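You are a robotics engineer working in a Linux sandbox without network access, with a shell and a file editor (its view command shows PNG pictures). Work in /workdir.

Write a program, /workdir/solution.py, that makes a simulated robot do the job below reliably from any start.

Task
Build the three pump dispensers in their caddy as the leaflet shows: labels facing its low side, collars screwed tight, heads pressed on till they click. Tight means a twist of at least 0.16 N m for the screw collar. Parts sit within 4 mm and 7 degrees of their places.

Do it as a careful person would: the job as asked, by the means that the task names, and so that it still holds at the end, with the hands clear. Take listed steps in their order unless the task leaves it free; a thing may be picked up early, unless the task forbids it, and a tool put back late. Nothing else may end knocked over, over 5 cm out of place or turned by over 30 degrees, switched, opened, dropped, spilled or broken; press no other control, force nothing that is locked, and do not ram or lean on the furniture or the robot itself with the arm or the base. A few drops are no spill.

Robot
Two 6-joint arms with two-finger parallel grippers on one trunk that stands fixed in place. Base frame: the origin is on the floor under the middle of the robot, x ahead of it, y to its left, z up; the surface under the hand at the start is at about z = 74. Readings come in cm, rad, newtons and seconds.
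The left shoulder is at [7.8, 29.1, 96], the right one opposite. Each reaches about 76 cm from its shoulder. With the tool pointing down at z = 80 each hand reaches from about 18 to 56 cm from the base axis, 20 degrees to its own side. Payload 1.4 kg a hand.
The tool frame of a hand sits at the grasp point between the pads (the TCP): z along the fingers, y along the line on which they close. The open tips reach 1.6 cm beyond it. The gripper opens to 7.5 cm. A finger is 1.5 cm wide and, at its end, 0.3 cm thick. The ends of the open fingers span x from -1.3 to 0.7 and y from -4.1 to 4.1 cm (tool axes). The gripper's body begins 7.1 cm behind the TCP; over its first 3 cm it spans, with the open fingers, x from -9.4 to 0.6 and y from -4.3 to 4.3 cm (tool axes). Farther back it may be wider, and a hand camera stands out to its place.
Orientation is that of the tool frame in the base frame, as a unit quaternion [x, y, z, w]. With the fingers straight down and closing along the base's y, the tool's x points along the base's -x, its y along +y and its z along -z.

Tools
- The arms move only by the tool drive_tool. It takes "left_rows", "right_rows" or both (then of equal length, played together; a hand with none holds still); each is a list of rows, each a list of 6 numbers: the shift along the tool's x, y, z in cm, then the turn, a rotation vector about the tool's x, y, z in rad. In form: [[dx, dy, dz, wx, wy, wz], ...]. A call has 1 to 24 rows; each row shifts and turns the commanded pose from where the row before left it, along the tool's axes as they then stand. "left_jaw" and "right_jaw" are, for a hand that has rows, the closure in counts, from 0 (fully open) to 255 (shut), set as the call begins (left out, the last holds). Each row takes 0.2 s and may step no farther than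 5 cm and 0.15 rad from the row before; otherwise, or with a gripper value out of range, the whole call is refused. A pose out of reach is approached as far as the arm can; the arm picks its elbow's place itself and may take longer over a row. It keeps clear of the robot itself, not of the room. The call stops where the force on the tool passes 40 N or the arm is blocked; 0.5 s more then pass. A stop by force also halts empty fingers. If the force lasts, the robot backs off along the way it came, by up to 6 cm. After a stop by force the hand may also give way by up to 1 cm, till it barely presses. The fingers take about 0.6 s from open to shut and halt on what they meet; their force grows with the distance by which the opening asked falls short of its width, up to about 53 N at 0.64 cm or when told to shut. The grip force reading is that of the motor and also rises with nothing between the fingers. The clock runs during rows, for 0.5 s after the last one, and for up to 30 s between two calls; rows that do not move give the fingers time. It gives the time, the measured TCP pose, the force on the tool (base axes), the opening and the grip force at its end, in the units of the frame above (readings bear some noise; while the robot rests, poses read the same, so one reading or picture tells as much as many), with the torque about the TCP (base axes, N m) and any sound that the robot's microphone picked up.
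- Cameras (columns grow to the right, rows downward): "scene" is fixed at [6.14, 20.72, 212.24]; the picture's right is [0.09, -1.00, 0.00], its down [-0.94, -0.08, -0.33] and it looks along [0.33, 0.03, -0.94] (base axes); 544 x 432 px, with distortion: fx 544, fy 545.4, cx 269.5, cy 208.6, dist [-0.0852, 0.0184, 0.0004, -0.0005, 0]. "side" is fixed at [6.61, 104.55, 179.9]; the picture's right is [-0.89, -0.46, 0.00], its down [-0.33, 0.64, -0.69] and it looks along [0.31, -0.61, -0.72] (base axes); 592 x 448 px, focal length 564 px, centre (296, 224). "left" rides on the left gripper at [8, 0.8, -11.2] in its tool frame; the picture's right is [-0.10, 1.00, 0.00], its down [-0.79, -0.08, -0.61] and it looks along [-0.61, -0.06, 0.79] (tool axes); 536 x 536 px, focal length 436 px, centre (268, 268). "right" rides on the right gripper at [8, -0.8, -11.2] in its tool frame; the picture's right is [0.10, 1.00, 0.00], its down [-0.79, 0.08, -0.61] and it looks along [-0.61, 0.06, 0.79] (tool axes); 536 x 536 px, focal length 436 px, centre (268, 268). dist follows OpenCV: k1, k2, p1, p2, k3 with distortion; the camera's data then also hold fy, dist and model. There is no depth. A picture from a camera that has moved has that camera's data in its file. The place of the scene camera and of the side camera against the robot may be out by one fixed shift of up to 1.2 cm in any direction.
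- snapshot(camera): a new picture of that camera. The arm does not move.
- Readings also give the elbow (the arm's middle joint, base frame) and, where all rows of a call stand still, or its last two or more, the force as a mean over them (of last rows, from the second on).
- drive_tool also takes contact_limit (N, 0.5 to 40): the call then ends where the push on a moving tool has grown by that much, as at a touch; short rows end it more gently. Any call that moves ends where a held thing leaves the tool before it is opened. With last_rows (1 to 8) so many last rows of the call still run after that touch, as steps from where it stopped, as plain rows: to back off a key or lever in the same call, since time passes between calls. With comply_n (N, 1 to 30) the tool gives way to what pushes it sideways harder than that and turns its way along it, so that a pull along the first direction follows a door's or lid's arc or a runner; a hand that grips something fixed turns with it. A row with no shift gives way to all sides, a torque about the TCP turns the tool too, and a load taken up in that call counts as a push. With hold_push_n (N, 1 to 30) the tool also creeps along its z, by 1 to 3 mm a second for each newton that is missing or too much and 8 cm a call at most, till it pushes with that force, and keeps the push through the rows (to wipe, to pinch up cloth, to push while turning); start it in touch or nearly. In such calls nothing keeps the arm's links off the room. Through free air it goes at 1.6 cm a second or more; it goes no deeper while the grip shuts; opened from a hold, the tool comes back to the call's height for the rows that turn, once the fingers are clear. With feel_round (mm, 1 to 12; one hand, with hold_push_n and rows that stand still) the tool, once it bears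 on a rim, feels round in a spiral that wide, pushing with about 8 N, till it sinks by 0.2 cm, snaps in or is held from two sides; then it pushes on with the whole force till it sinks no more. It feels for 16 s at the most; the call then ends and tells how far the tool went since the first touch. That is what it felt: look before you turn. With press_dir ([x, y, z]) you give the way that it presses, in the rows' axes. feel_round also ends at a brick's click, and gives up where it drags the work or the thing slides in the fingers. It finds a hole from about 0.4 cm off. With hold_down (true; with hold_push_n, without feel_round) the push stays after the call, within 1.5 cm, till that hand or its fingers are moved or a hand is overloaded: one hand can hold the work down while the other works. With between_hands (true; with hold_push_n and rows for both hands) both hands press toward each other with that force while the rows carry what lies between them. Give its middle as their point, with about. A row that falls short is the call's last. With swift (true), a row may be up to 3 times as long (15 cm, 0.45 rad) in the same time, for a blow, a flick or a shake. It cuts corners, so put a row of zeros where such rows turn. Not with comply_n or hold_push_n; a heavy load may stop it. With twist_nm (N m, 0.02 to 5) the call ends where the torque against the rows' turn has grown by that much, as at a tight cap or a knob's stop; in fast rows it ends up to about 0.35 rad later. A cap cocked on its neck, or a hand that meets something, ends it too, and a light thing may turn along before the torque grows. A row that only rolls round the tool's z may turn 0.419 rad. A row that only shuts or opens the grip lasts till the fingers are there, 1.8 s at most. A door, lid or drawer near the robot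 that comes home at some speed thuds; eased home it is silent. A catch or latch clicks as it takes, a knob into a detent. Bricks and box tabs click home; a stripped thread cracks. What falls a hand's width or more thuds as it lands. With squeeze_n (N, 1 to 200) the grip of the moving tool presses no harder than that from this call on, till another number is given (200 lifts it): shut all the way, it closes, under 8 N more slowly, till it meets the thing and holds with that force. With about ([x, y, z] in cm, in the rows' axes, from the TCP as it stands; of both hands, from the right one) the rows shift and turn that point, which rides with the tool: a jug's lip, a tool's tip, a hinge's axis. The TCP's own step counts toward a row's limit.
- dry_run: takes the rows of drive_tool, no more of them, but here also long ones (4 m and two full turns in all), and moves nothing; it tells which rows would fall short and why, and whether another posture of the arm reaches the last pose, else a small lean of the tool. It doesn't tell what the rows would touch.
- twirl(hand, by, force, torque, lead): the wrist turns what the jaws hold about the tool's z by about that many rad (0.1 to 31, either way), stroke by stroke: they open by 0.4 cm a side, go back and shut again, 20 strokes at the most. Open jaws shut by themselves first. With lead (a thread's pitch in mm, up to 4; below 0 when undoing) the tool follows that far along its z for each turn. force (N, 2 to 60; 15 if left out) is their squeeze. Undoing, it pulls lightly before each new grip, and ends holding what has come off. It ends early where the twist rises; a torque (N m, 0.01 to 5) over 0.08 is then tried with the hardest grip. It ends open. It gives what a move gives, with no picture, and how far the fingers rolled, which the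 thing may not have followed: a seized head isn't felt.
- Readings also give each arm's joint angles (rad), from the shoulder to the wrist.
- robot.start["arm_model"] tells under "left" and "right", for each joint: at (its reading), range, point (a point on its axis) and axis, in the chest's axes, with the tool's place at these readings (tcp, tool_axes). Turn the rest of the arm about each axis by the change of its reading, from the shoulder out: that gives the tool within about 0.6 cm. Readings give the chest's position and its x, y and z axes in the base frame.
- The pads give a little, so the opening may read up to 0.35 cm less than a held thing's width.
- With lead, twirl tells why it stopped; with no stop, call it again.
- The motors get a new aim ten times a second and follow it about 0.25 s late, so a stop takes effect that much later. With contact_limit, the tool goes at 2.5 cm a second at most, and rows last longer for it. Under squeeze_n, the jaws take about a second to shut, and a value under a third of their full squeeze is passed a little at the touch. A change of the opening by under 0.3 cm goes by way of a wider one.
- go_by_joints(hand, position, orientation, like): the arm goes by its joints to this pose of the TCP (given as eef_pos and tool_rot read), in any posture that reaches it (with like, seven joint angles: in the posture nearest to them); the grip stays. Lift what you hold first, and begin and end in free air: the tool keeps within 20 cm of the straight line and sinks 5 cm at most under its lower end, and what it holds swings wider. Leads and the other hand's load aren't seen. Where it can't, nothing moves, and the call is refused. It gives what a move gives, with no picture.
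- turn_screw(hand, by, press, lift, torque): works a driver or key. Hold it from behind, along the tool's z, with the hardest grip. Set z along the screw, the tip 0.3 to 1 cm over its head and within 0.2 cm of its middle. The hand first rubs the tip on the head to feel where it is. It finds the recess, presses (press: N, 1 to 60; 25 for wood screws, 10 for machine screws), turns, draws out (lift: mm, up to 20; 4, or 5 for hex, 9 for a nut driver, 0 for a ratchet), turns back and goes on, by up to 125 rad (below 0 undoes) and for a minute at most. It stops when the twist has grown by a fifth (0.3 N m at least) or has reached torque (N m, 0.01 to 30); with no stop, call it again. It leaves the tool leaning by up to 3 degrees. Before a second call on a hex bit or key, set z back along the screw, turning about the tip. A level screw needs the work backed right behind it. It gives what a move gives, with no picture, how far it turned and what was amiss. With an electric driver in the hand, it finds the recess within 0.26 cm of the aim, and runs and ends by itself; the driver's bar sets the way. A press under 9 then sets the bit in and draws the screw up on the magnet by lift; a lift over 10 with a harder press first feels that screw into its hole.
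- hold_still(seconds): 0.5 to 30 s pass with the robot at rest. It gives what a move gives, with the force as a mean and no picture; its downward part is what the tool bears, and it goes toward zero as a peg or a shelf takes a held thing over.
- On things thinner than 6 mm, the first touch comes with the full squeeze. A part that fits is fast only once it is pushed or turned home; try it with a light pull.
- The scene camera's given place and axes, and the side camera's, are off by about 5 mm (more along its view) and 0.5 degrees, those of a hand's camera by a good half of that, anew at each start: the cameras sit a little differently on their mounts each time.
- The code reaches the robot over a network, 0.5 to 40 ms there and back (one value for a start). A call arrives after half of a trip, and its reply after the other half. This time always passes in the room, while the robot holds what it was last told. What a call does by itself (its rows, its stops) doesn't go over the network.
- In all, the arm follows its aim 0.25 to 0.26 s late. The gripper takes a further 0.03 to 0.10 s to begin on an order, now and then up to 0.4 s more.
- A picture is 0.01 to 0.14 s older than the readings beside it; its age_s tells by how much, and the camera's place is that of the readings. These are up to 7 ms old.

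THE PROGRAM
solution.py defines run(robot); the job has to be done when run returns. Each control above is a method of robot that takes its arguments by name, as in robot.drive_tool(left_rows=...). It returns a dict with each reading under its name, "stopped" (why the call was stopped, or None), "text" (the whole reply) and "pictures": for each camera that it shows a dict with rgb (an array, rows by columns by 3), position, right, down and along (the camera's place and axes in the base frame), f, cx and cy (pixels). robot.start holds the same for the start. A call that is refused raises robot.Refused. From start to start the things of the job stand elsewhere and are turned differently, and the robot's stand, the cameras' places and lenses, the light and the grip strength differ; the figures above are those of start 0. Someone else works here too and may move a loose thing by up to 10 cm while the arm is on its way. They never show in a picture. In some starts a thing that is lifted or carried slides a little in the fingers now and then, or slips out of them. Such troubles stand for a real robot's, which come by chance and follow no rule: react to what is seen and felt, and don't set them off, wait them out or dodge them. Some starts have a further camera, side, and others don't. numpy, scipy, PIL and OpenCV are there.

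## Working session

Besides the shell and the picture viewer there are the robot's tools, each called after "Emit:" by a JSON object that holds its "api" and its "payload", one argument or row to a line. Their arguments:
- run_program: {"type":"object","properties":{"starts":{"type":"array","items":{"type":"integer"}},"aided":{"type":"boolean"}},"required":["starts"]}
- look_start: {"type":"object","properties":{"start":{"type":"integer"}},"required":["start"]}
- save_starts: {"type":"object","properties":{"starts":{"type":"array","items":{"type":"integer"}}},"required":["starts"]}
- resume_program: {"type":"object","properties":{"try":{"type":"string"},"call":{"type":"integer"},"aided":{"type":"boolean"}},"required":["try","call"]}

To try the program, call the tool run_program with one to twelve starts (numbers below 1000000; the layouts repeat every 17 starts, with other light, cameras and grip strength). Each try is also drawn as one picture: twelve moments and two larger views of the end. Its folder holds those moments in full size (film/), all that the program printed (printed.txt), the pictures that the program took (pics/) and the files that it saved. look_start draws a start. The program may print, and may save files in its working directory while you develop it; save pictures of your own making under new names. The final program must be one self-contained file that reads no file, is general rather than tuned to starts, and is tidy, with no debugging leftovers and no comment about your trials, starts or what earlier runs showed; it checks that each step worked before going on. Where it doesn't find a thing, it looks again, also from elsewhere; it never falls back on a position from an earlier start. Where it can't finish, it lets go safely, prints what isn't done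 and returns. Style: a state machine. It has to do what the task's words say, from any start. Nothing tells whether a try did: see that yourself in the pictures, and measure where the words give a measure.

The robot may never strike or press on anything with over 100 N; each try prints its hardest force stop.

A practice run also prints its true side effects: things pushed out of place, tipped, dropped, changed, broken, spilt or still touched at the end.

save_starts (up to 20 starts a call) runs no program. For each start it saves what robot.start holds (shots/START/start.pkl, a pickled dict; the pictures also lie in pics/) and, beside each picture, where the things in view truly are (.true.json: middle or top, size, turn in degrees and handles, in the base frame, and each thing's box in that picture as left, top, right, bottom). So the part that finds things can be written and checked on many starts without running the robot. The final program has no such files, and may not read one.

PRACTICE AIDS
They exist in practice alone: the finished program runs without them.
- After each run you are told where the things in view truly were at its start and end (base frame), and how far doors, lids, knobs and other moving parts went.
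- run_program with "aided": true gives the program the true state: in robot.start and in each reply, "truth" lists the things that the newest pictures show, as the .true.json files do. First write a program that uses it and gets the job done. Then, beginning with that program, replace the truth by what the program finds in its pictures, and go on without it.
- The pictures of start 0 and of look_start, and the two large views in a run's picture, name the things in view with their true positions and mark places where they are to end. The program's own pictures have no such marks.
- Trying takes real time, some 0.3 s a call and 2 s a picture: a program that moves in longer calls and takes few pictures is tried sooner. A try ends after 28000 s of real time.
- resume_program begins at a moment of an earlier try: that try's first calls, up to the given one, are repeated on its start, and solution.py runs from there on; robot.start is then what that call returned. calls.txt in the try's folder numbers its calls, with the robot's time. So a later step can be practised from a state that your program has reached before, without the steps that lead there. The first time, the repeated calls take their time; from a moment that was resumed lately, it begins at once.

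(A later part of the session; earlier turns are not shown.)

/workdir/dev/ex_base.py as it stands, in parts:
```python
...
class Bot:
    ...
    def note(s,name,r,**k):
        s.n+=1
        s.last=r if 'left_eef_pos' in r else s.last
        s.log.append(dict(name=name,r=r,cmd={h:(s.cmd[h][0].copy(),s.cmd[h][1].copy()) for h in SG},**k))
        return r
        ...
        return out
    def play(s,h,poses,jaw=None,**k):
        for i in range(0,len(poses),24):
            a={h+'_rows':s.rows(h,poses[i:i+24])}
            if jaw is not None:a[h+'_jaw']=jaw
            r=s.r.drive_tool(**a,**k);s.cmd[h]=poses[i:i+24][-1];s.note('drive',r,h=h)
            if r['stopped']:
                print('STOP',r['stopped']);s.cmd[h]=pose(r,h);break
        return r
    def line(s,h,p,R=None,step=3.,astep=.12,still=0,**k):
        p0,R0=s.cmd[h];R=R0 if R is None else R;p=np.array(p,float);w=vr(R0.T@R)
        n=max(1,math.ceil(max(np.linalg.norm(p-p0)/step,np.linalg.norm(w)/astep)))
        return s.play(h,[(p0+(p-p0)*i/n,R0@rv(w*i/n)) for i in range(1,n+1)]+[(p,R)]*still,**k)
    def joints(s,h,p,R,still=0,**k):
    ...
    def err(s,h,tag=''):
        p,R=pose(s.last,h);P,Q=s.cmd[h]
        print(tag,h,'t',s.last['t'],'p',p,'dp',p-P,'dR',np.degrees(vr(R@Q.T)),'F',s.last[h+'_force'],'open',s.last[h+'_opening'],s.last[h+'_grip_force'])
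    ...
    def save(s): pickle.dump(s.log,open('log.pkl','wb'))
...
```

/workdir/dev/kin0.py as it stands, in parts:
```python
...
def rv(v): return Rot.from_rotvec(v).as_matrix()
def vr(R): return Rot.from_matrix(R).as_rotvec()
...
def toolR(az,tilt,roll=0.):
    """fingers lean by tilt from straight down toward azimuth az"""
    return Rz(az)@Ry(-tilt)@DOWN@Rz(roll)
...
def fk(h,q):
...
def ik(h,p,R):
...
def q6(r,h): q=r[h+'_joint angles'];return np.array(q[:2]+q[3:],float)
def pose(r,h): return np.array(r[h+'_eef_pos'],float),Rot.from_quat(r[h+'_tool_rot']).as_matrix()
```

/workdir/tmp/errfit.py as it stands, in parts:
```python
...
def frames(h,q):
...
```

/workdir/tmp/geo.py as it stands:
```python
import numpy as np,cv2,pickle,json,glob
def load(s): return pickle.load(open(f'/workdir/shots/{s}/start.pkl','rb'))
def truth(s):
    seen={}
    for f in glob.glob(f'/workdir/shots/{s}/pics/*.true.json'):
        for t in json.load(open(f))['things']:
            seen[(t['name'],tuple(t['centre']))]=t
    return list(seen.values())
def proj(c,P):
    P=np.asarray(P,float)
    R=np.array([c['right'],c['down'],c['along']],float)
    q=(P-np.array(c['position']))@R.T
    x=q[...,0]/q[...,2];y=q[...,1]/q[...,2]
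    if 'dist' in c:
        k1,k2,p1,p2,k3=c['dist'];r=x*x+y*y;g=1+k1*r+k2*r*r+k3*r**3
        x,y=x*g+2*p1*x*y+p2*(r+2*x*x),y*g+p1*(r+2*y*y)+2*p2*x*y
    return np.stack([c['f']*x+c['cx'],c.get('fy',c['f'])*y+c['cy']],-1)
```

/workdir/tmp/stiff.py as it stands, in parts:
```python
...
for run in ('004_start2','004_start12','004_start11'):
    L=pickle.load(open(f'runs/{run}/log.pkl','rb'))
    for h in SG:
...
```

```bash
cd /workdir; cat > dev/ex4.py <<'E'
def run(robot):
    b=Bot(robot);rng=np.random.default_rng(0);h='left'
    def tag(t): b.log[-1]['tag']=t
    try:
        for name,P,R in (('A',(36,36,94),toolR(.2,0)),('B',(56,30,98),toolR(0,.7))):
            b.joints(h,P,R,still=2);q=ik(h,np.array(P,float),R)
            for d in list(range(3,37,3))+list(range(33,-37,-3)):
                b.play(h,[fk(h,q+d*.001)]*2);tag('stair'+name)
            B=np.array([6,17,16,15,12,13])*.001
            for i in range(22):
                now=ik(h,*pose(b.last,h));d=rng.choice([-1,1],6)*rng.choice([2,4,8,16,30],6)*.001-.3*(now-q)
                b.play(h,[fk(h,now+d+B*np.sign(d))]*3);tag('jump'+name);b.log[-1]['want']=now+d
            for i in range(8):
                t=q+rng.normal(0,.02,6)
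                b.play(h,[fk(h,t+B*a*(-1)**k) for k,a in enumerate(np.linspace(2,.6,12))]+[fk(h,t)]*2);tag('dith'+name);b.log[-1]['want']=t
        P0=np.array(PRESS,float)
        for name,R in (('V',toolR(math.atan2(P0[1]-30,P0[0]-6),0)),('T',toolR(math.atan2(P0[1]-30,P0[0]-6),.6))):
            b.joints(h,P0+[0,0,20],R,jaw=255);b.line(h,P0+[0,0,3],still=2);b.err(h,'above')
            for dz in (2,1,.5,0,-.5,-1,-1.5,-2,-3,-2,-1,0,1,3):
                b.line(h,P0+[0,0,dz],still=2);b.err(h,name+str(dz));tag('press'+name)
            r=b.line(h,P0+[0,0,-3],step=.5,contact_limit=8);print(r['text']);b.err(h,'stopped')
            r=robot.drive_tool(left_rows=[[0]*6]*3);b.note('drive',r,h=h);b.err(h,'zero')
            b.line(h,b.cmd[h][0]+[0,0,5],still=2);b.err(h,'up5')
            b.line(h,b.cmd[h][0]+[0,0,-3],still=2);b.err(h,'down3')
            r=robot.drive_tool(left_rows=[[0]*6]*10,hold_push_n=15,press_dir=list(map(float,R.T@[0,0,-1])));b.note('drive',r,h=h);print(r['text']);b.err(h,'push')
            r=robot.drive_tool(left_rows=[[0]*6]*3);b.note('drive',r,h=h);b.err(h,'zero')
            b.line(h,b.cmd[h][0]+[0,0,5],still=2);b.err(h,'up5')
            b.line(h,P0+[0,0,20],still=2);b.err(h,'up20')
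    finally: b.save()
PRESS=(41,32,75.7)
E
cat dev/kin0.py dev/ex_base.py dev/ex4.py > solution.py
```

```text
(no output)
```

Emit:
{"api": "run_program", "payload": {
  "starts": [2,5]
}}

```text
start 2: the program crashed; ended at 52 s after 53 calls; force stops 0; side effects: none; picture: runs/006_start2/film.png
truly, at the start (base frame, cm): caddy middle [51.1, 9.0, 77.1], turned -89.0 degrees; green bottle middle [50.0, 39.4, 80.1], turned -93.0 degrees; neck seal middle [55.8, 44.1, 74.6], turned -18.0 degrees; pump middle [55.0, -12.0, 82.4], turned -90.0 degrees; brown bottle middle [31.0, 48.4, 80.1], turned 78.0 degrees; neck seal middle [32.8, -10.7, 74.6], turned -19.0 degrees; pump middle [55.0, -18.0, 82.4], turned -90.0 degrees; blue bottle middle [29.5, 36.6, 80.1], turned -24.0 degrees; neck seal middle [32.1, 14.3, 74.6], turned 61.0 degrees; pump middle [55.0, -24.0, 82.4], turned -90.0 degrees; screw collar middle [36.6, 8.8, 75.1], turned -125.0 degrees; pump head middle [39.2, 23.0, 75.1], turned 79.0 degrees; screw collar middle [59.4, 1.4, 75.1], turned -138.0 degrees; pump head middle [25.3, 13.3, 75.1], turned -179.0 degrees; screw collar middle [41.5, -3.1, 75.1], turned -123.0 degrees; pump head middle [42.4, -13.1, 75.1], turned -85.0 degrees
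truly, at the end (base frame, cm): caddy middle [51.1, 9.0, 77.1], turned -89.0 degrees; green bottle middle [50.0, 39.4, 80.1], turned -93.0 degrees; neck seal middle [55.8, 44.1, 74.6], turned -18.0 degrees; pump middle [55.0, -12.0, 82.4], turned -90.0 degrees; brown bottle middle [31.0, 48.4, 80.1], turned 78.0 degrees; neck seal middle [32.8, -10.7, 74.6], turned -19.0 degrees; pump middle [55.0, -18.0, 82.4], turned -90.0 degrees; blue bottle middle [29.5, 36.6, 80.1], turned -24.0 degrees; neck seal middle [32.1, 14.3, 74.6], turned 61.0 degrees; pump middle [55.0, -24.0, 82.4], turned -90.0 degrees; screw collar middle [36.6, 8.8, 75.1], turned -125.0 degrees; pump head middle [39.2, 23.0, 75.1], turned 79.0 degrees; screw collar middle [59.4, 1.4, 75.1], turned -138.0 degrees; pump head middle [25.3, 13.3, 75.1], turned -179.0 degrees; screw collar middle [41.5, -3.1, 75.1], turned -123.0 degrees; pump head middle [42.4, -13.1, 75.1], turned -85.0 degrees
Traceback (most recent call last):
  File "solution.py", line 102, in run
    b.play(h,[fk(h,now+d+B*np.sign(d))]*3);tag('jump'+name);b.log[-1]['want']=now+d
    ~~~~~~^^^^^^^^^^^^^^^^^^^^^^^^^^^^^^^^
  File "solution.py", line 60, in play
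    r=s.r.drive_tool(**a,**k);s.cmd[h]=poses[i:i+24][-1];s.note('drive',r,h=h)
Refused: row 1 steps farther than a row can; nothing moved

start 5: the program crashed; ended at 52 s after 53 calls; force stops 0; side effects: none; picture: runs/006_start5/film.png
truly, at the start (base frame, cm): caddy middle [45.9, 11.0, 77.1], turned -90.0 degrees; green bottle middle [49.2, 30.8, 80.1], turned 127.0 degrees; neck seal middle [31.3, 47.1, 74.6], turned -172.0 degrees; pump middle [55.0, -12.0, 82.4], turned -90.0 degrees; brown bottle middle [42.3, 54.4, 80.1], turned -13.0 degrees; neck seal middle [28.7, 13.7, 74.6], turned 56.0 degrees; pump middle [55.0, -18.0, 82.4], turned -90.0 degrees; blue bottle middle [51.3, 47.1, 80.1], turned -136.0 degrees; neck seal middle [31.6, 6.0, 74.6], turned 125.0 degrees; pump middle [55.0, -24.0, 82.4], turned -90.0 degrees; screw collar middle [34.3, 0.2, 75.1], turned 156.0 degrees; pump head middle [41.7, -21.7, 75.1], turned 37.0 degrees; screw collar middle [42.8, -14.5, 75.1], turned -41.0 degrees; pump head middle [36.3, -11.5, 75.1], turned -159.0 degrees; screw collar middle [59.3, 8.1, 75.1], turned -121.0 degrees; pump head middle [36.7, -33.4, 75.1], turned 75.0 degrees
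truly, at the end (base frame, cm): caddy middle [45.9, 11.0, 77.1], turned -90.0 degrees; green bottle middle [49.2, 30.8, 80.1], turned 127.0 degrees; neck seal middle [31.3, 47.1, 74.6], turned -172.0 degrees; pump middle [55.0, -12.0, 82.4], turned -90.0 degrees; brown bottle middle [42.3, 54.4, 80.1], turned -13.0 degrees; neck seal middle [28.7, 13.7, 74.6], turned 56.0 degrees; pump middle [55.0, -18.0, 82.4], turned -90.0 degrees; blue bottle middle [51.3, 47.1, 80.1], turned -136.0 degrees; neck seal middle [31.6, 6.0, 74.6], turned 125.0 degrees; pump middle [55.0, -24.0, 82.4], turned -90.0 degrees; screw collar middle [34.3, 0.2, 75.1], turned 156.0 degrees; pump head middle [41.7, -21.7, 75.1], turned 37.0 degrees; screw collar middle [42.8, -14.5, 75.1], turned -41.0 degrees; pump head middle [36.3, -11.5, 75.1], turned -159.0 degrees; screw collar middle [59.3, 8.1, 75.1], turned -121.0 degrees; pump head middle [36.7, -33.4, 75.1], turned 75.0 degrees
Traceback (most recent call last):
  File "solution.py", line 102, in run
    b.play(h,[fk(h,now+d+B*np.sign(d))]*3);tag('jump'+name);b.log[-1]['want']=now+d
    ~~~~~~^^^^^^^^^^^^^^^^^^^^^^^^^^^^^^^^
  File "solution.py", line 60, in play
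    r=s.r.drive_tool(**a,**k);s.cmd[h]=poses[i:i+24][-1];s.note('drive',r,h=h)
Refused: row 1 steps farther than a row can; nothing moved
```

```bash
cd /workdir; python - <<'E'
s=open('dev/ex_base.py').read()
s=s.replace("""    def play(s,h,poses,jaw=None,**k):
""","""    def play(s,h,poses,jaw=None,**k):
        out=[];p0,R0=s.cmd[h]
        for p,R in poses:
            w=vr(R0.T@R);n=max(1,math.ceil(max(np.linalg.norm(p-p0)/4.9,np.linalg.norm(w)/.149)))
            out+=[(p0+(p-p0)*i/n,R0@rv(w*i/n)) for i in range(1,n+1)];p0,R0=p,R
        poses=out
""")
open('dev/ex_base.py','w').write(s)
E
cat dev/kin0.py dev/ex_base.py dev/ex4.py > solution.py
```

```text
(no output)
```

Emit:
{"api": "run_program", "payload": {
  "starts": [2,5],
  "aided": true
}}

```text
start 2: the program ran to its end; ended at 256 s after 182 calls; force stops 2, the hardest at 46 N; side effects: none; picture: runs/007_start2/film.png
truly, at the start (base frame, cm): caddy middle [51.1, 9.0, 77.1], turned -89.0 degrees; green bottle middle [50.0, 39.4, 80.1], turned -93.0 degrees; neck seal middle [55.8, 44.1, 74.6], turned -18.0 degrees; pump middle [55.0, -12.0, 82.4], turned -90.0 degrees; brown bottle middle [31.0, 48.4, 80.1], turned 78.0 degrees; neck seal middle [32.8, -10.7, 74.6], turned -19.0 degrees; pump middle [55.0, -18.0, 82.4], turned -90.0 degrees; blue bottle middle [29.5, 36.6, 80.1], turned -24.0 degrees; neck seal middle [32.1, 14.3, 74.6], turned 61.0 degrees; pump middle [55.0, -24.0, 82.4], turned -90.0 degrees; screw collar middle [36.6, 8.8, 75.1], turned -125.0 degrees; pump head middle [39.2, 23.0, 75.1], turned 79.0 degrees; screw collar middle [59.4, 1.4, 75.1], turned -138.0 degrees; pump head middle [25.3, 13.3, 75.1], turned -179.0 degrees; screw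 collar middle [41.5, -3.1, 75.1], turned -123.0 degrees; pump head middle [42.4, -13.1, 75.1], turned -85.0 degrees
truly, at the end (base frame, cm): caddy middle [51.1, 9.0, 77.1], turned -89.0 degrees; green bottle middle [50.0, 39.4, 80.1], turned -93.0 degrees; neck seal middle [55.8, 44.1, 74.6], turned -18.0 degrees; pump middle [55.0, -12.0, 82.4], turned -90.0 degrees; brown bottle middle [31.0, 48.4, 80.1], turned 78.0 degrees; neck seal middle [32.8, -10.7, 74.6], turned -19.0 degrees; pump middle [55.0, -18.0, 82.4], turned -90.0 degrees; blue bottle middle [29.5, 36.6, 80.1], turned -24.0 degrees; neck seal middle [32.1, 14.3, 74.6], turned 61.0 degrees; pump middle [55.0, -24.0, 82.4], turned -90.0 degrees; screw collar middle [36.6, 8.8, 75.1], turned -125.0 degrees; pump head middle [39.2, 23.0, 75.1], turned 79.0 degrees; screw collar middle [59.4, 1.4, 75.1], turned -138.0 degrees; pump head middle [25.3, 13.3, 75.1], turned -179.0 degrees; screw collar middle [41.5, -3.1, 75.1], turned -123.0 degrees; pump head middle [42.4, -13.1, 75.1], turned -85.0 degrees
-0.03]
right_opening: 7.48
right_grip_force: 0.0
right_joint angles: [0.485, 0.168, 0.0, 1.614, 1.354, 1.562, 0.475]
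right_elbow: [11.84, -26.92, 121.95]
left joints allow a turn about the tool's z of: [2.094, -2.094]
chest position: [-0.03, 0.0, 96.0]
chest axes: [[1.0, 0.0, 0.0001], [0.0, 1.0, 0.0001], [-0.0001, -0.0001, 1.0]]
stops so far: 1, the hardest at 46 N
stopped in row 11 (left hand): the force on the tool changed by as much as was asked; the commanded pose now lies on the row's line, as far along as the tool got
stopped left t 245.4 p [41.   32.1  75.17] dp [0. 0. 0.] dR [0. 0. 0.] F [-3.0, -1.2, 5.2] open 0.0 0.0
zero left t 246.5 p [41.   32.06 75.19] dp [ 0.   -0.04  0.02] dR [0. 0. 0.] F [-1.8, -0.4, 4.0] open 0.0 0.0
up5 left t 247.9 p [40.59 32.11 79.76] dp [-0.41  0.01 -0.41] dR [-0.022  0.724  0.001] F [-0.9, -0.1, -2.4] open 0.0 0.1
down3 left t 249.0 p [40.87 32.11 77.92] dp [-0.13  0.01  0.75] dR [-0.008  0.252 -0.001] F [0.0, 1.0, 0.5] open 0.0 0.0
t: 251.1
left_eef_pos: [40.72, 32.13, 75.17]
left_tool_rot: [-0.029, 0.961, 0.012, 0.276]
left_force: [-2.6, -0.3, 6.0]
left_mean force: [-0.29, 0.07, 1.46]
left_moment: [0.04, 0.02, -0.01]
left_opening: 0.0
left_grip_force: 0.1
left_joint angles: [-0.058, 0.445, 0.0, 2.423, -0.284, 1.58, 0.0]
left_elbow: [19.44, 30.74, 119.76]
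right_eef_pos: [29.58, -15.11, 98.7]
right_tool_rot: [-0.006, 1.0, 0.004, -0.001]
right_force: [0.0, 0.4, 0.2]
right_mean force: [-0.11, -0.34, 0.13]
right_moment: [0.01, -0.03, 0.03]
right_opening: 7.48
right_grip_force: 0.0
right_joint angles: [0.485, 0.169, 0.0, 1.614, 1.354, 1.562, 0.475]
right_elbow: [11.84, -26.92, 121.95]
left joints allow a turn about the tool's z of: [2.094, -2.094]
chest position: [-0.03, 0.0, 96.0]
chest axes: [[1.0, 0.0, 0.0002], [0.0, 1.0, 0.0001], [-0.0002, -0.0001, 1.0]]
stops so far: 2, the hardest at 46 N
stopped in row 7 (left hand): the force on the tool passed its limit at 40 N (the readings are from after the stop); the commanded pose is now the measured one
push left t 251.1 p [40.72 32.13 75.17] dp [-0.28  0.03 -2.  ] dR [0.105 0.145 0.03 ] F [-2.6, -0.3, 6.0] open 0.0 0.1
zero left t 252.2 p [40.72 32.11 75.19] dp [-0.28  0.01 -1.98] dR [-0.005  0.142 -0.002] F [-0.2, -0.5, 2.3] open 0.0 0.1
up5 left t 253.6 p [40.3  32.06 79.85] dp [-0.7  -0.04 -2.32] dR [0.08  0.979 0.032] F [0.1, 0.6, -0.6] open 0.0 0.0
up20 left t 255.5 p [40.35 32.06 92.89] dp [-0.65  0.06 -2.81] dR [0.07  1.31  0.036] F [-0.2, -0.2, -2.2] open 0.0 0.0

start 5: the program ran to its end; ended at 255 s after 182 calls; force stops 1, the hardest at 43 N; side effects: none; picture: runs/007_start5/film.png
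truly, at the start (base frame, cm): caddy middle [45.9, 11.0, 77.1], turned -90.0 degrees; green bottle middle [49.2, 30.8, 80.1], turned 127.0 degrees; neck seal middle [31.3, 47.1, 74.6], turned -172.0 degrees; pump middle [55.0, -12.0, 82.4], turned -90.0 degrees; brown bottle middle [42.3, 54.4, 80.1], turned -13.0 degrees; neck seal middle [28.7, 13.7, 74.6], turned 56.0 degrees; pump middle [55.0, -18.0, 82.4], turned -90.0 degrees; blue bottle middle [51.3, 47.1, 80.1], turned -136.0 degrees; neck seal middle [31.6, 6.0, 74.6], turned 125.0 degrees; pump middle [55.0, -24.0, 82.4], turned -90.0 degrees; screw collar middle [34.3, 0.2, 75.1], turned 156.0 degrees; pump head middle [41.7, -21.7, 75.1], turned 37.0 degrees; screw collar middle [42.8, -14.5, 75.1], turned -41.0 degrees; pump head middle [36.3, -11.5, 75.1], turned -159.0 degrees; screw collar middle [59.3, 8.1, 75.1], turned -121.0 degrees; pump head middle [36.7, -33.4, 75.1], turned 75.0 degrees
truly, at the end (base frame, cm): caddy middle [45.9, 11.0, 77.1], turned -90.0 degrees; green bottle middle [56.0, 30.9, 80.1], turned 127.0 degrees; neck seal middle [31.3, 47.1, 74.6], turned -172.0 degrees; pump middle [55.0, -12.0, 82.4], turned -90.0 degrees; brown bottle middle [42.3, 54.4, 80.1], turned -13.0 degrees; neck seal middle [28.7, 13.7, 74.6], turned 56.0 degrees; pump middle [55.0, -18.0, 82.4], turned -90.0 degrees; blue bottle middle [51.3, 47.1, 80.1], turned -136.0 degrees; neck seal middle [31.6, 6.0, 74.6], turned 125.0 degrees; pump middle [55.0, -24.0, 82.4], turned -90.0 degrees; screw collar middle [34.3, 0.2, 75.1], turned 156.0 degrees; pump head middle [41.7, -21.7, 75.1], turned 37.0 degrees; screw collar middle [42.8, -14.5, 75.1], turned -41.0 degrees; pump head middle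 [36.3, -11.5, 75.1], turned -159.0 degrees; screw collar middle [59.3, 8.1, 75.1], turned -121.0 degrees; pump head middle [36.7, -33.4, 75.1], turned 75.0 degrees
 [31.55, -23.55, 101.71]
right_tool_rot: [-0.001, 1.0, 0.001, -0.005]
right_force: [-0.1, 0.6, -0.7]
right_moment: [-0.04, 0.01, -0.03]
right_opening: 7.48
right_grip_force: 0.1
right_joint angles: [0.211, 0.148, 0.0, 1.52, 1.482, 1.567, 0.209]
right_elbow: [11.79, -28.54, 121.8]
left joints allow a turn about the tool's z of: [2.094, -2.094]
chest position: [0.0, -0.01, 95.97]
chest axes: [[1.0, 0.0, 0.0001], [0.0, 1.0, 0.0001], [-0.0001, -0.0001, 1.0]]
stops so far: 1, the hardest at 43 N
stopped in row 12 (left hand): the force on the tool changed by as much as was asked; the commanded pose now lies on the row's line, as far along as the tool got
stopped left t 244.6 p [41.26 31.98 74.78] dp [0. 0. 0.] dR [0. 0. 0.] F [-2.1, -1.7, 4.6] open 0.0 0.0
zero left t 245.7 p [41.25 31.99 74.78] dp [-0.01  0.01  0.  ] dR [-0.003  0.11   0.   ] F [-1.7, -1.5, 3.5] open 0.0 0.0
up5 left t 247.0 p [40.76 31.88 79.09] dp [-0.5  -0.1  -0.69] dR [-0.137  1.193 -0.036] F [0.4, 0.3, -0.8] open 0.0 0.0
down3 left t 248.2 p [41.24 31.97 77.14] dp [-0.02 -0.01  0.36] dR [-0.005  0.22   0.001] F [0.4, 0.0, 1.0] open 0.0 0.0
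t: 250.7
left_eef_pos: [41.25, 32.0, 74.73]
left_tool_rot: [-0.023, 0.957, 0.004, 0.289]
left_force: [-11.7, -1.2, 23.0]
left_mean force: [-6.47, -0.41, 12.67]
left_moment: [0.05, 0.04, 0.03]
left_opening: 0.0
left_grip_force: 0.2
left_joint angles: [-0.061, 0.471, 0.0, 2.429, -0.346, 1.559, -0.01]
left_elbow: [19.78, 30.98, 119.57]
right_eef_pos: [31.55, -23.55, 101.71]
right_tool_rot: [-0.001, 1.0, 0.001, -0.005]
right_force: [-0.1, -0.5, 0.0]
right_mean force: [0.08, -0.2, 0.04]
right_moment: [-0.01, -0.02, -0.03]
right_opening: 7.48
right_grip_force: 0.0
right_joint angles: [0.211, 0.148, 0.0, 1.52, 1.482, 1.567, 0.209]
right_elbow: [11.79, -28.54, 121.8]
left joints allow a turn about the tool's z of: [2.094, -2.094]
chest position: [-0.04, -0.02, 95.97]
chest axes: [[1.0, 0.0, 0.0006], [0.0, 1.0, 0.0003], [-0.0006, -0.0003, 1.0]]
stops so far: 1, the hardest at 43 N
push left t 250.7 p [41.25 32.   74.73] dp [-0.01  0.02 -2.05] dR [ 0.006 -0.252  0.002] F [-11.7, -1.2, 23.0] open 0.0 0.2
zero left t 251.8 p [41.25 32.   74.73] dp [-0.01  0.02 -2.05] dR [ 0.006 -0.252  0.002] F [-10.7, -1.6, 21.2] open 0.0 0.4
up5 left t 253.2 p [40.65 31.9  77.93] dp [-0.61 -0.08 -3.85] dR [-0.132  0.941 -0.034] F [0.0, -1.0, -0.3] open 0.0 0.0
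up20 left t 255.1 p [40.67 31.83 91.4 ] dp [-0.33 -0.17 -4.3 ] dR [-0.105  1.193 -0.146] F [0.0, 0.6, -1.1] open 0.0 0.1
```

```bash
cd /workdir; export OMP_NUM_THREADS=1 OPENBLAS_NUM_THREADS=1; grep -E "^(V|T|above|stopped |zero|up|down|push|STOP)" runs/007_start2/printed.txt | cut -c1-170; cat > tmp/serv.py <<'E'
import sys; sys.path[:0]=['tmp','dev']
from kin0 import *
from errfit import frames,grav
import matplotlib; matplotlib.use('Agg')
import matplotlib.pyplot as plt
np.set_printoptions(precision=1,suppress=True,linewidth=200)
h='left'
fig,ax=plt.subplots(4,6,figsize=(18,10))
for k,run in enumerate(('007_start2','007_start5')):
    L=pickle.load(open(f'runs/{run}/log.pkl','rb'))
    for e in L: e['qc']=ik(h,*e['cmd'][h]);e['q']=ik(h,*pose(e['r'],h))
    for n,c in (('A','b'),('B','r')):
        D=[e for e in L if e.get('tag')=='stair'+n];qc=np.array([e['qc'] for e in D]);q=np.array([e['q'] for e in D]);q0=qc[0]-.003
        for j in range(6): ax[2*k,j].plot((qc-q0)[:,j]*1e3,(q-q0)[:,j]*1e3,c+'.-');ax[2*k,j].grid(True)
        I=[i for i,e in enumerate(L) if e.get('tag')=='jump'+n]
        for j in range(6): ax[2*k+1,j].plot([(L[i]['qc']-L[i-1]['q'])[j]*1e3 for i in I],[(L[i]['q']-L[i-1]['q'])[j]*1e3 for i in I],c+'o');ax[2*k+1,j].grid(True)
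        E=np.array([e['q']-e['want'] for e in L if e.get('tag')=='dith'+n])*1e3;print(run,n,'dither',E.mean(0),E.std(0))
        E=np.array([e['q']-e['want'] for e in L if e.get('tag')=='jump'+n])*1e3;print(run,n,'jump  ',E.mean(0),E.std(0))
    for e in L:
        if e.get('tag','').startswith('press') and not e['r']['stopped']:
            F,p,R=frames(h,e['q']);f=np.array(e['r'][h+'_mean force']);m=np.array(e['r'][h+'_moment'])
            if f[2]>8: print(e['tag'],'lag',(e['qc']-e['q'])*1e3,'F',f,'tau',np.round([np.cross(a,p-o)@f/100+a@m for o,a in F],2)*10)
plt.tight_layout();plt.savefig('tmp/m1.png',dpi=80)
E
python tmp/serv.py
```

```text
above left t 193.9 p [41.27 31.93 79.54] dp [ 0.27 -0.07  0.84] dR [ 0.481 -0.789 -0.635] F [0.6, -0.8, 0.9] open 0.0 33.1
V2 left t 195.0 p [41.41 31.96 78.58] dp [ 0.41 -0.04  0.88] dR [ 0.602 -1.014 -0.635] F [0.1, -0.3, 0.9] open 0.0 33.1
V1 left t 196.1 p [41.36 31.94 77.46] dp [ 0.36 -0.06  0.76] dR [ 0.602 -1.014 -0.635] F [0.3, 1.4, 1.5] open 0.0 32.8
V0.5 left t 197.3 p [41.48 31.98 77.1 ] dp [ 0.48 -0.02  0.9 ] dR [ 0.605 -1.129 -0.635] F [-0.2, -0.8, 0.3] open 0.0 33.0
V0 left t 198.4 p [41.46 31.97 76.66] dp [ 0.46 -0.03  0.96] dR [ 0.605 -1.129 -0.521] F [-0.4, -0.4, 0.6] open 0.0 33.5
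V-0.5 left t 199.6 p [41.47 31.97 76.16] dp [ 0.47 -0.03  0.96] dR [ 0.605 -1.129 -0.521] F [-0.5, -1.1, 1.1] open 0.0 33.1
V-1 left t 200.7 p [41.49 31.99 75.73] dp [ 0.49 -0.01  1.03] dR [ 0.605 -1.129 -0.521] F [-0.1, 0.1, 0.5] open 0.0 33.4
V-1.5 left t 201.8 p [41.51 31.99 75.53] dp [ 0.51 -0.01  1.33] dR [ 0.605 -1.129 -0.521] F [0.9, -0.9, 5.0] open 0.0 32.8
V-2 left t 203.0 p [41.52 31.99 75.52] dp [ 0.52 -0.01  1.82] dR [ 0.605 -1.129 -0.521] F [-0.2, -0.2, 7.3] open 0.0 32.9
V-3 left t 204.1 p [41.51 32.   75.48] dp [0.51 0.   2.78] dR [ 0.605 -1.129 -0.521] F [-1.8, -0.4, 14.0] open 0.0 32.6
V-2 left t 205.2 p [41.52 31.99 75.51] dp [ 0.52 -0.01  1.81] dR [ 0.491 -1.132 -0.521] F [0.3, -1.0, 10.9] open 0.0 33.5
V-1 left t 206.3 p [41.52 31.99 75.55] dp [ 0.52 -0.01  0.85] dR [ 0.491 -1.132 -0.521] F [-0.3, -1.0, 5.7] open 0.0 33.1
V0 left t 207.5 p [41.45 31.99 75.6 ] dp [ 0.45 -0.01 -0.1 ] dR [ 0.487 -1.018 -0.521] F [-0.1, 0.0, 1.0] open 0.0 33.2
V1 left t 208.6 p [40.6  31.93 75.79] dp [-0.4  -0.07 -0.91] dR [ 0.314  1.04  -0.635] F [0.4, 0.1, -0.1] open 0.0 34.0
V3 left t 209.8 p [40.28 31.93 77.76] dp [-0.72 -0.07 -0.94] dR [ 0.304  1.384 -0.521] F [-1.0, 0.8, -0.6] open 0.0 33.2
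STOP stopped in row 12 (left hand): the force on the tool changed by as much as was asked; the commanded pose now lies on the row's line, as far along as the tool got
stopped in row 12 (left hand): the force on the tool changed by as much as was asked; the commanded pose now lies on the row's line, as far along as the tool got
stopped left t 212.8 p [41.31 31.98 75.58] dp [0. 0. 0.] dR [0. 0. 0.] F [-1.0, 0.4, 2.2] open 0.0 33.2
zero left t 213.9 p [41.3  31.99 75.59] dp [-0.01  0.01  0.01] dR [0. 0. 0.] F [0.6, -0.3, 0.8] open 0.0 33.6
up5 left t 215.3 p [40.65 31.95 79.72] dp [-0.66 -0.03 -0.86] dR [-0.149  1.486  0.12 ] F [-0.2, 0.5, -1.3] open 0.0 33.6
down3 left t 216.4 p [41.41 31.99 78.27] dp [0.1  0.01 0.69] dR [ 0.01  -0.459  0.227] F [-0.2, 0.0, 1.4] open 0.0 33.3
push left t 218.9 p [41.41 32.03 75.49] dp [ 0.1   0.05 -2.09] dR [-0.11  -0.232  0.113] F [-0.9, 0.0, 15.1] open 0.0 33.1
zero left t 220.1 p [41.41 32.03 75.49] dp [ 0.1   0.05 -2.09] dR [-0.11  -0.232  0.113] F [-2.6, -0.4, 14.6] open 0.0 33.1
up5 left t 221.4 p [40.51 31.95 76.32] dp [-0.8  -0.03 -6.26] dR [-0.269  1.712  0.12 ] F [0.4, -0.2, -1.0] open 0.0 33.1
up20 left t 223.3 p [40.66 32.12 89.5 ] dp [-0.34  0.12 -6.2 ] dR [-0.273  1.826  0.35 ] F [0.7, -0.6, -1.4] open 0.0 33.5
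above left t 227.0 p [39.65 32.02 75.09] dp [-1.35  0.02 -3.61] dR [0.077 2.442 0.135] F [-17.0, -0.2, 33.9] open 0.0 33.3
STOP stopped in row 3 (left hand): the force on the tool passed its limit at 46 N (the readings are from after the stop); the commanded pose is now the measured one
T2 left t 228.0 p [39.65 32.05 75.16] dp [0. 0. 0.] dR [0. 0. 0.] F [-2.4, -0.5, 7.0] open 0.0 0.1
T1 left t 229.1 p [40.45 32.03 75.74] dp [-0.55  0.03 -0.96] dR [-0.09   1.336 -0.25 ] F [-0.3, 0.1, -0.1] open 0.0 0.0
T0.5 left t 230.3 p [40.46 32.01 75.73] dp [-0.54  0.01 -0.47] dR [-0.09   1.336 -0.25 ] F [-0.9, 0.5, 0.3] open 0.0 0.0
T0 left t 231.4 p [40.77 32.04 75.82] dp [-0.23  0.04  0.12] dR [-0.066  0.613 -0.252] F [-0.6, 0.1, 1.8] open 0.0 0.0
T-0.5 left t 232.5 p [40.93 32.02 75.41] dp [-0.07  0.02  0.21] dR [-0.055  0.251 -0.253] F [0.1, -0.4, 1.0] open 0.0 0.0
T-1 left t 233.7 p [40.99 32.05 75.17] dp [-0.01  0.05  0.47] dR [-0.051  0.141 -0.254] F [-2.5, -0.6, 4.8] open 0.0 0.3
T-1.5 left t 234.8 p [40.99 32.04 75.14] dp [-0.01  0.04  0.94] dR [-0.051  0.141 -0.254] F [-6.3, 0.3, 13.4] open 0.0 0.2
T-2 left t 235.9 p [40.99 32.04 75.12] dp [-0.01  0.04  1.42] dR [-0.051  0.141 -0.254] F [-10.1, -1.1, 19.8] open 0.0 0.6
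T-3 left t 237.1 p [40.88 32.08 74.87] dp [-0.12  0.08  2.17] dR [ 0.047  0.506 -0.221] F [-17.0, 0.3, 34.9] open 0.0 0.3
T-2 left t 238.2 p [41.   32.06 75.12] dp [0.   0.06 1.42] dR [ 0.059  0.145 -0.222] F [-12.9, -1.0, 24.9] open 0.0 0.2
T-1 left t 239.4 p [41.   32.08 75.16] dp [0.   0.08 0.46] dR [-0.051  0.141 -0.254] F [-7.4, -1.1, 13.1] open 0.0 0.0
T0 left t 240.5 p [40.94 32.14 75.21] dp [-0.06  0.14 -0.49] dR [-0.083  0.14  -0.144] F [-0.6, -0.9, 0.4] open 0.0 0.0
T1 left t 241.6 p [40.59 32.09 75.87] dp [-0.41  0.09 -0.83] dR [-0.105  0.832 -0.139] F [-0.2, -0.2, -1.2] open 0.0 0.1
T3 left t 242.8 p [40.43 32.08 77.84] dp [-0.57  0.08 -0.86] dR [-0.113  1.084 -0.14 ] F [0.4, 0.2, -1.6] open 0.0 0.0
STOP stopped in row 11 (left hand): the force on the tool changed by as much as was asked; the commanded pose now lies on the row's line, as far along as the tool got
stopped in row 11 (left hand): the force on the tool changed by as much as was asked; the commanded pose now lies on the row's line, as far along as the tool got
stopped left t 245.4 p [41.   32.1  75.17] dp [0. 0. 0.] dR [0. 0. 0.] F [-3.0, -1.2, 5.2] open 0.0 0.0
zero left t 246.5 p [41.   32.06 75.19] dp [ 0.   -0.04  0.02] dR [0. 0. 0.] F [-1.8, -0.4, 4.0] open 0.0 0.0
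up5 left t 247.9 p [40.59 32.11 79.76] dp [-0.41  0.01 -0.41] dR [-0.022  0.724  0.001] F [-0.9, -0.1, -2.4] open 0.0 0.1
down3 left t 249.0 p [40.87 32.11 77.92] dp [-0.13  0.01  0.75] dR [-0.008  0.252 -0.001] F [0.0, 1.0, 0.5] open 0.0 0.0
stopped in row 7 (left hand): the force on the tool passed its limit at 40 N (the readings are from after the stop); the commanded pose is now the measured one
push left t 251.1 p [40.72 32.13 75.17] dp [-0.28  0.03 -2.  ] dR [0.105 0.145 0.03 ] F [-2.6, -0.3, 6.0] open 0.0 0.1
zero left t 252.2 p [40.72 32.11 75.19] dp [-0.28  0.01 -1.98] dR [-0.005  0.142 -0.002] F [-0.2, -0.5, 2.3] open 0.0 0.1
up5 left t 253.6 p [40.3  32.06 79.85] dp [-0.7  -0.04 -2.32] dR [0.08  0.979 0.032] F [0.1, 0.6, -0.6] open 0.0 0.0
up20 left t 255.5 p [40.35 32.06 92.89] dp [-0.65  0.06 -2.81] dR [0.07  1.31  0.036] F [-0.2, -0.2, -2.2] open 0.0 0.0Traceback (most recent call last):
  File "/workdir/tmp/serv.py", line 4, in <module>
    import matplotlib; matplotlib.use('Agg')
    ^^^^^^^^^^^^^^^^^
ModuleNotFoundError: No module named 'matplotlib'
```

```bash
cd /workdir; export OMP_NUM_THREADS=1 OPENBLAS_NUM_THREADS=1; cat > tmp/plot.py <<'E'
import cv2,numpy as np
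def panel(series,xr,yr,size=260,grid=10,title=''):
    im=np.full((size,size,3),255,np.uint8)
    f=lambda x,y:(int((x-xr[0])/(xr[1]-xr[0])*size),int(size-(y-yr[0])/(yr[1]-yr[0])*size))
    for g in np.arange(np.ceil(xr[0]/grid)*grid,xr[1],grid): cv2.line(im,f(g,yr[0]),f(g,yr[1]),(150,)*3 if g==0 else (225,)*3)
    for g in np.arange(np.ceil(yr[0]/grid)*grid,yr[1],grid): cv2.line(im,f(xr[0],g),f(xr[1],g),(150,)*3 if g==0 else (225,)*3)
    for x,y,c,line in series:
        P=[f(a,b) for a,b in zip(x,y)]
        for p in P: cv2.circle(im,p,2,c,-1)
        if line:
            for a,b in zip(P,P[1:]): cv2.line(im,a,b,c)
    cv2.putText(im,title,(3,12),0,.4,(0,0,0));cv2.rectangle(im,(0,0),(size-1,size-1),(0,0,0))
    return im
E
cat > tmp/serv.py <<'E'
import sys; sys.path[:0]=['tmp','dev']
from kin0 import *
from errfit import frames,grav
from plot import *
np.set_printoptions(precision=1,suppress=True,linewidth=200)
h='left';rows=[]
for k,run in enumerate(('007_start2','007_start5')):
    L=pickle.load(open(f'runs/{run}/log.pkl','rb'))
    for e in L: e['qc']=ik(h,*e['cmd'][h]);e['q']=ik(h,*pose(e['r'],h))
    S=[[] for j in range(6)];S2=[[] for j in range(6)]
    for n,c in (('A',(255,0,0)),('B',(0,0,255))):
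        D=[e for e in L if e.get('tag')=='stair'+n];qc=np.array([e['qc'] for e in D]);q=np.array([e['q'] for e in D]);q0=qc[0]-.003
        for j in range(6): S[j].append(((qc-q0)[:,j]*1e3,(q-q0)[:,j]*1e3,c,1))
        I=[i for i,e in enumerate(L) if e.get('tag')=='jump'+n]
        for j in range(6): S2[j].append(([(L[i]['qc']-L[i-1]['q'])[j]*1e3 for i in I],[(L[i]['q']-L[i-1]['q'])[j]*1e3 for i in I],c,0))
        E=np.array([e['q']-e['want'] for e in L if e.get('tag')=='dith'+n])*1e3;print(run,n,'dither',E.mean(0),E.std(0))
        E=np.array([e['q']-e['want'] for e in L if e.get('tag')=='jump'+n])*1e3;print(run,n,'jump  ',E.mean(0),E.std(0))
    rows+=[np.hstack([panel(s,(-40,40),(-40,40)) for s in S]),np.hstack([panel(s,(-50,50),(-50,50)) for s in S2])]
    for e in L:
        if e.get('tag','').startswith('press') and not e['r']['stopped']:
            F,p,R=frames(h,e['q']);f=np.array(e['r'][h+'_mean force']);m=np.array(e['r'][h+'_moment'])
            if f[2]>8: print(e['tag'],'lag',(e['qc']-e['q'])*1e3,'F',f,'tau',np.round([np.cross(a,p-o)@f/100+a@m for o,a in F],2)*10)
cv2.imwrite('tmp/m1.png',np.vstack(rows))
E
python tmp/serv.py
```

```text
007_start2 A dither [-0.5  0.1  3.5  0.6 -0.1 -2.3] [2.3 2.6 3.4 3.8 2.  2.6]
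007_start2 A jump   [-0.9  0.1  1.6  2.3 -0.9 -0.7] [3.  3.5 6.8 6.7 2.3 4.8]
007_start2 B dither [2.4 0.1 2.7 1.8 0.7 1.5] [1.7 5.1 8.7 3.6 2.1 1.5]
007_start2 B jump   [ 0.7  0.5  1.1  3.1 -0.4  0.7] [2.2 5.1 4.9 3.5 1.9 4. ]
pressV lag [ -5.7  71.   10.6 -61.3  -9.4   3.5] F [-1.1 -0.1 12.7] tau [  0.2 -39.8 -15.1   8.    0.2  -0. ]
pressV lag [ -5.1  45.7   9.5 -34.9  -7.4   4.1] F [-0.7 -0.3 11.5] tau [  1.4 -37.  -15.    6.3  -0.8  -0.4]
pressT lag [  2.5  37.9   4.5 -44.8   4.3   5.5] F [-6.2  0.1 12.4] tau [ -1.8 -27.1   2.    3.8   1.6  -0.4]
pressT lag [  2.5  57.6   5.  -65.1   4.3   5.5] F [-9.1 -0.5 18.8] tau [ -0.2 -42.    1.3   4.8   0.4  -0.3]
pressT lag [   2.8   90.9    5.8 -105.4    2.4    6.4] F [-17.2  -0.8  33.8] tau [ -0.3 -73.6   6.7  10.6   0.7  -0.7]
pressT lag [  2.   57.4   5.5 -65.3   2.2   5.6] F [-12.8  -1.4  26.4] tau [  2.  -59.4   1.6   6.5  -0.5   0.3]
pressT lag [  3.8  18.    4.1 -24.5   5.    6.6] F [-7.4 -1.1 14.5] tau [  1.9 -32.3   2.2   4.   -0.6   0.3]
007_start5 A dither [ 1.   0.6  1.9  1.3  1.8 -0.8] [1.  4.2 5.  1.9 2.2 1.9]
007_start5 A jump   [-1.9  0.7  5.1 -2.1  0.6 -1.3] [3.  3.7 4.9 6.6 2.1 4.9]
007_start5 B dither [ 2.5 -1.1  5.4  3.4  2.7 -0.4] [1.2 6.4 5.7 2.7 2.4 1.8]
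007_start5 B jump   [0.5 0.9 2.5 1.3 0.5 0.1] [1.7 4.3 3.8 3.9 2.5 4.5]
pressV lag [-5.8 55.8 31.8 -7.4 -3.9  1.4] F [-1.8 -0.2  8.2] tau [  0.5 -32.8 -16.   -0.3  -1.4   0.2]
pressV lag [-4.6 73.6 36.1  4.4  3.2  4.2] F [-2.9 -0.6 11.3] tau [  1.7 -45.1 -21.1  -0.3  -2.    0.1]
pressV lag [-4.8 76.9 40.6 14.5  3.7  3.9] F [-3.1  0.2 13. ] tau [ -1.2 -53.1 -25.7  -1.7  -1.4  -0. ]
pressV lag [-4.3 77.6 40.9 33.4  6.2  2.2] F [-3.2 -0.1 13.1] tau [  0.  -54.3 -26.4  -2.6  -1.3  -0.1]
pressV lag [-4.7 83.9 44.7 41.5  6.6  1.6] F [-3.5 -0.4 14.2] tau [  0.7 -59.  -28.7  -3.2  -2.3   0.4]
pressV lag [-3.6 92.2 44.3 55.6  9.4  2.4] F [-3.9 -0.  15.1] tau [ -0.6 -63.5 -30.8  -4.   -1.6   0.1]
pressV lag [-3.1 95.5 51.  65.6 12.   2.4] F [-3.9 -0.2 16.1] tau [  0.7 -69.  -34.3  -5.5  -2.2  -0.4]
pressV lag [ -3.9 104.9  51.4  74.1  12.4   1.4] F [-5.1 -0.3 17.8] tau [  0.7 -76.1 -36.1  -5.4  -3.1   0.1]
pressV lag [ -3.2 116.2  53.7 104.8  16.    3.2] F [-5.  -0.6 19.6] tau [  2.1 -86.  -42.7  -8.8  -3.3  -0.2]
pressV lag [ -3.4  91.3  50.7 132.6  15.9   3. ] F [-3.8  0.  17.7] tau [ -0.8 -79.  -41.3  -9.6  -2.3   0.3]
pressV lag [ -3.8  66.8  50.4 151.2  15.6   2.7] F [-0.5  0.1 14.1] tau [ -0.3 -65.1 -40.2 -11.4  -1.5   0. ]
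pressT lag [ -3.2  45.6   1.9 -47.3  -4.2  -4.1] F [-6.  -0.6 11.3] tau [  0.8 -24.1   3.5   3.6  -0.3   0.2]
pressT lag [ -2.5  86.4  -0.7 -83.1  -3.8  -3.6] F [-15.5  -1.1  28.3] tau [  0.5 -59.5  10.7   9.3  -0.4   0.3]
pressT lag [ -2.8  45.   -2.2 -38.3  -3.9  -3.8] F [-12.9  -1.1  23.2] tau [  1.1 -49.    9.    7.5  -0.6   0.3]
pressT lag [-3.2  4.2 -3.6  3.8 -4.1 -4.1] F [-5.  -0.8  9.3] tau [  1.7 -20.3   2.7   2.4  -0.8   0.2]
```

View /workdir/tmp/m1.png

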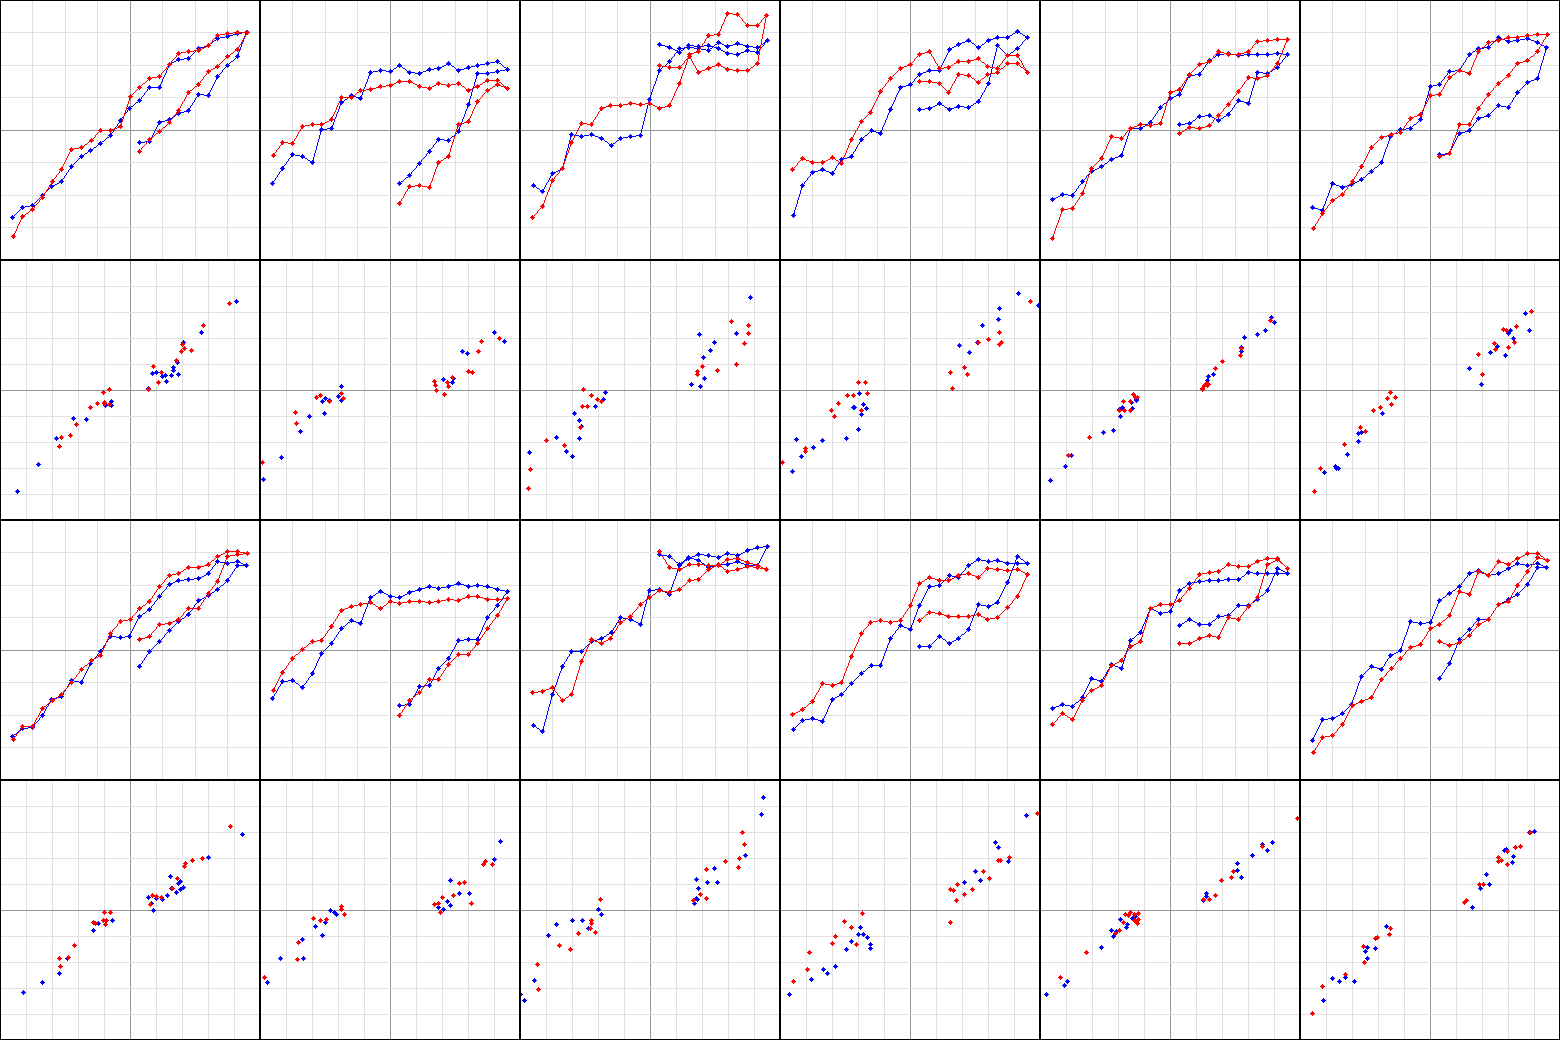

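```bash
cd /workdir; export OMP_NUM_THREADS=1 OPENBLAS_NUM_THREADS=1; sed -i "s/e\['q'\]=ik(h,\*pose(e\['r'\],h))/e['q']=q6(e['r'],h)/" tmp/serv.py; python tmp/serv.py | grep dither; python - <<'E'
import sys; sys.path[:0]=['tmp','dev']
from kin0 import *
np.set_printoptions(precision=2,suppress=True,linewidth=200)
L=pickle.load(open('runs/007_start2/log.pkl','rb'));h='left'
E=np.array([np.r_[fk(h,q6(e['r'],h))[0]-pose(e['r'],h)[0],1e3*vr(fk(h,q6(e['r'],h))[1]@pose(e['r'],h)[1].T)] for e in L]);print(E.mean(0),E.std(0))
print(L[5]['r']['text'])
from geo import *
c=load(3)['pictures']['left'];print({k:v for k,v in c.items() if k!='rgb'})
E
```

```text
007_start2 A dither [-0.6  0.1  4.4 -0.4  0.1 -1.9] [2.4 2.9 3.4 3.2 2.2 2.6]
007_start2 B dither [2.6 0.8 1.6 2.6 1.  1.8] [1.7 5.  8.8 3.5 2.1 1.6]
007_start5 A dither [ 1.1  0.1  3.  -0.4  2.  -1. ] [1.2 4.5 5.2 2.  2.3 1.5]
007_start5 B dither [ 2.7 -0.2  4.5  3.6  2.6 -0.2] [0.7 5.9 5.9 2.8 2.3 1.3]
[ 0.    0.01 -0.02  0.11  0.02  0.27] [0.03 0.03 0.03 0.94 1.33 1.22]
t: 6.5
left_eef_pos: [35.17, 35.71, 93.6]
left_tool_rot: [-0.099, 0.995, 0.0, -0.015]
left_force: [-1.5, -0.1, 0.4]
left_moment: [0.02, -0.01, 0.01]
left_opening: 7.49
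left_grip_force: 0.1
left_joint angles: [-0.192, 0.304, 0.0, 1.655, 1.213, 1.574, 0.005]
left_elbow: [15.66, 31.87, 121.22]
right_eef_pos: [29.56, -15.12, 98.71]
right_tool_rot: [-0.006, 1.0, 0.004, -0.001]
right_force: [0.1, 0.5, -0.1]
right_moment: [0.01, 0.01, -0.01]
right_opening: 7.48
right_grip_force: 0.1
right_joint angles: [0.485, 0.168, 0.0, 1.616, 1.356, 1.562, 0.475]
right_elbow: [11.84, -26.92, 121.95]
left joints allow a turn about the tool's z of: [2.094, -2.094]
chest position: [-0.01, 0.0, 95.99]
chest axes: [[1.0, 0.0, 0.0], [0.0, 1.0, 0.0], [0.0, 0.0, 1.0]]
{'position': array([ 22.91,  13.14, 109.96]), 'right': array([0.11, 0.99, 0.  ]), 'down': array([ 0.78, -0.09,  0.62]), 'along': array([ 0.61, -0.07, -0.79]), 'f': 436.0, 'cx': 268.0, 'cy': 268.0, 'age_s': 0.04}
```

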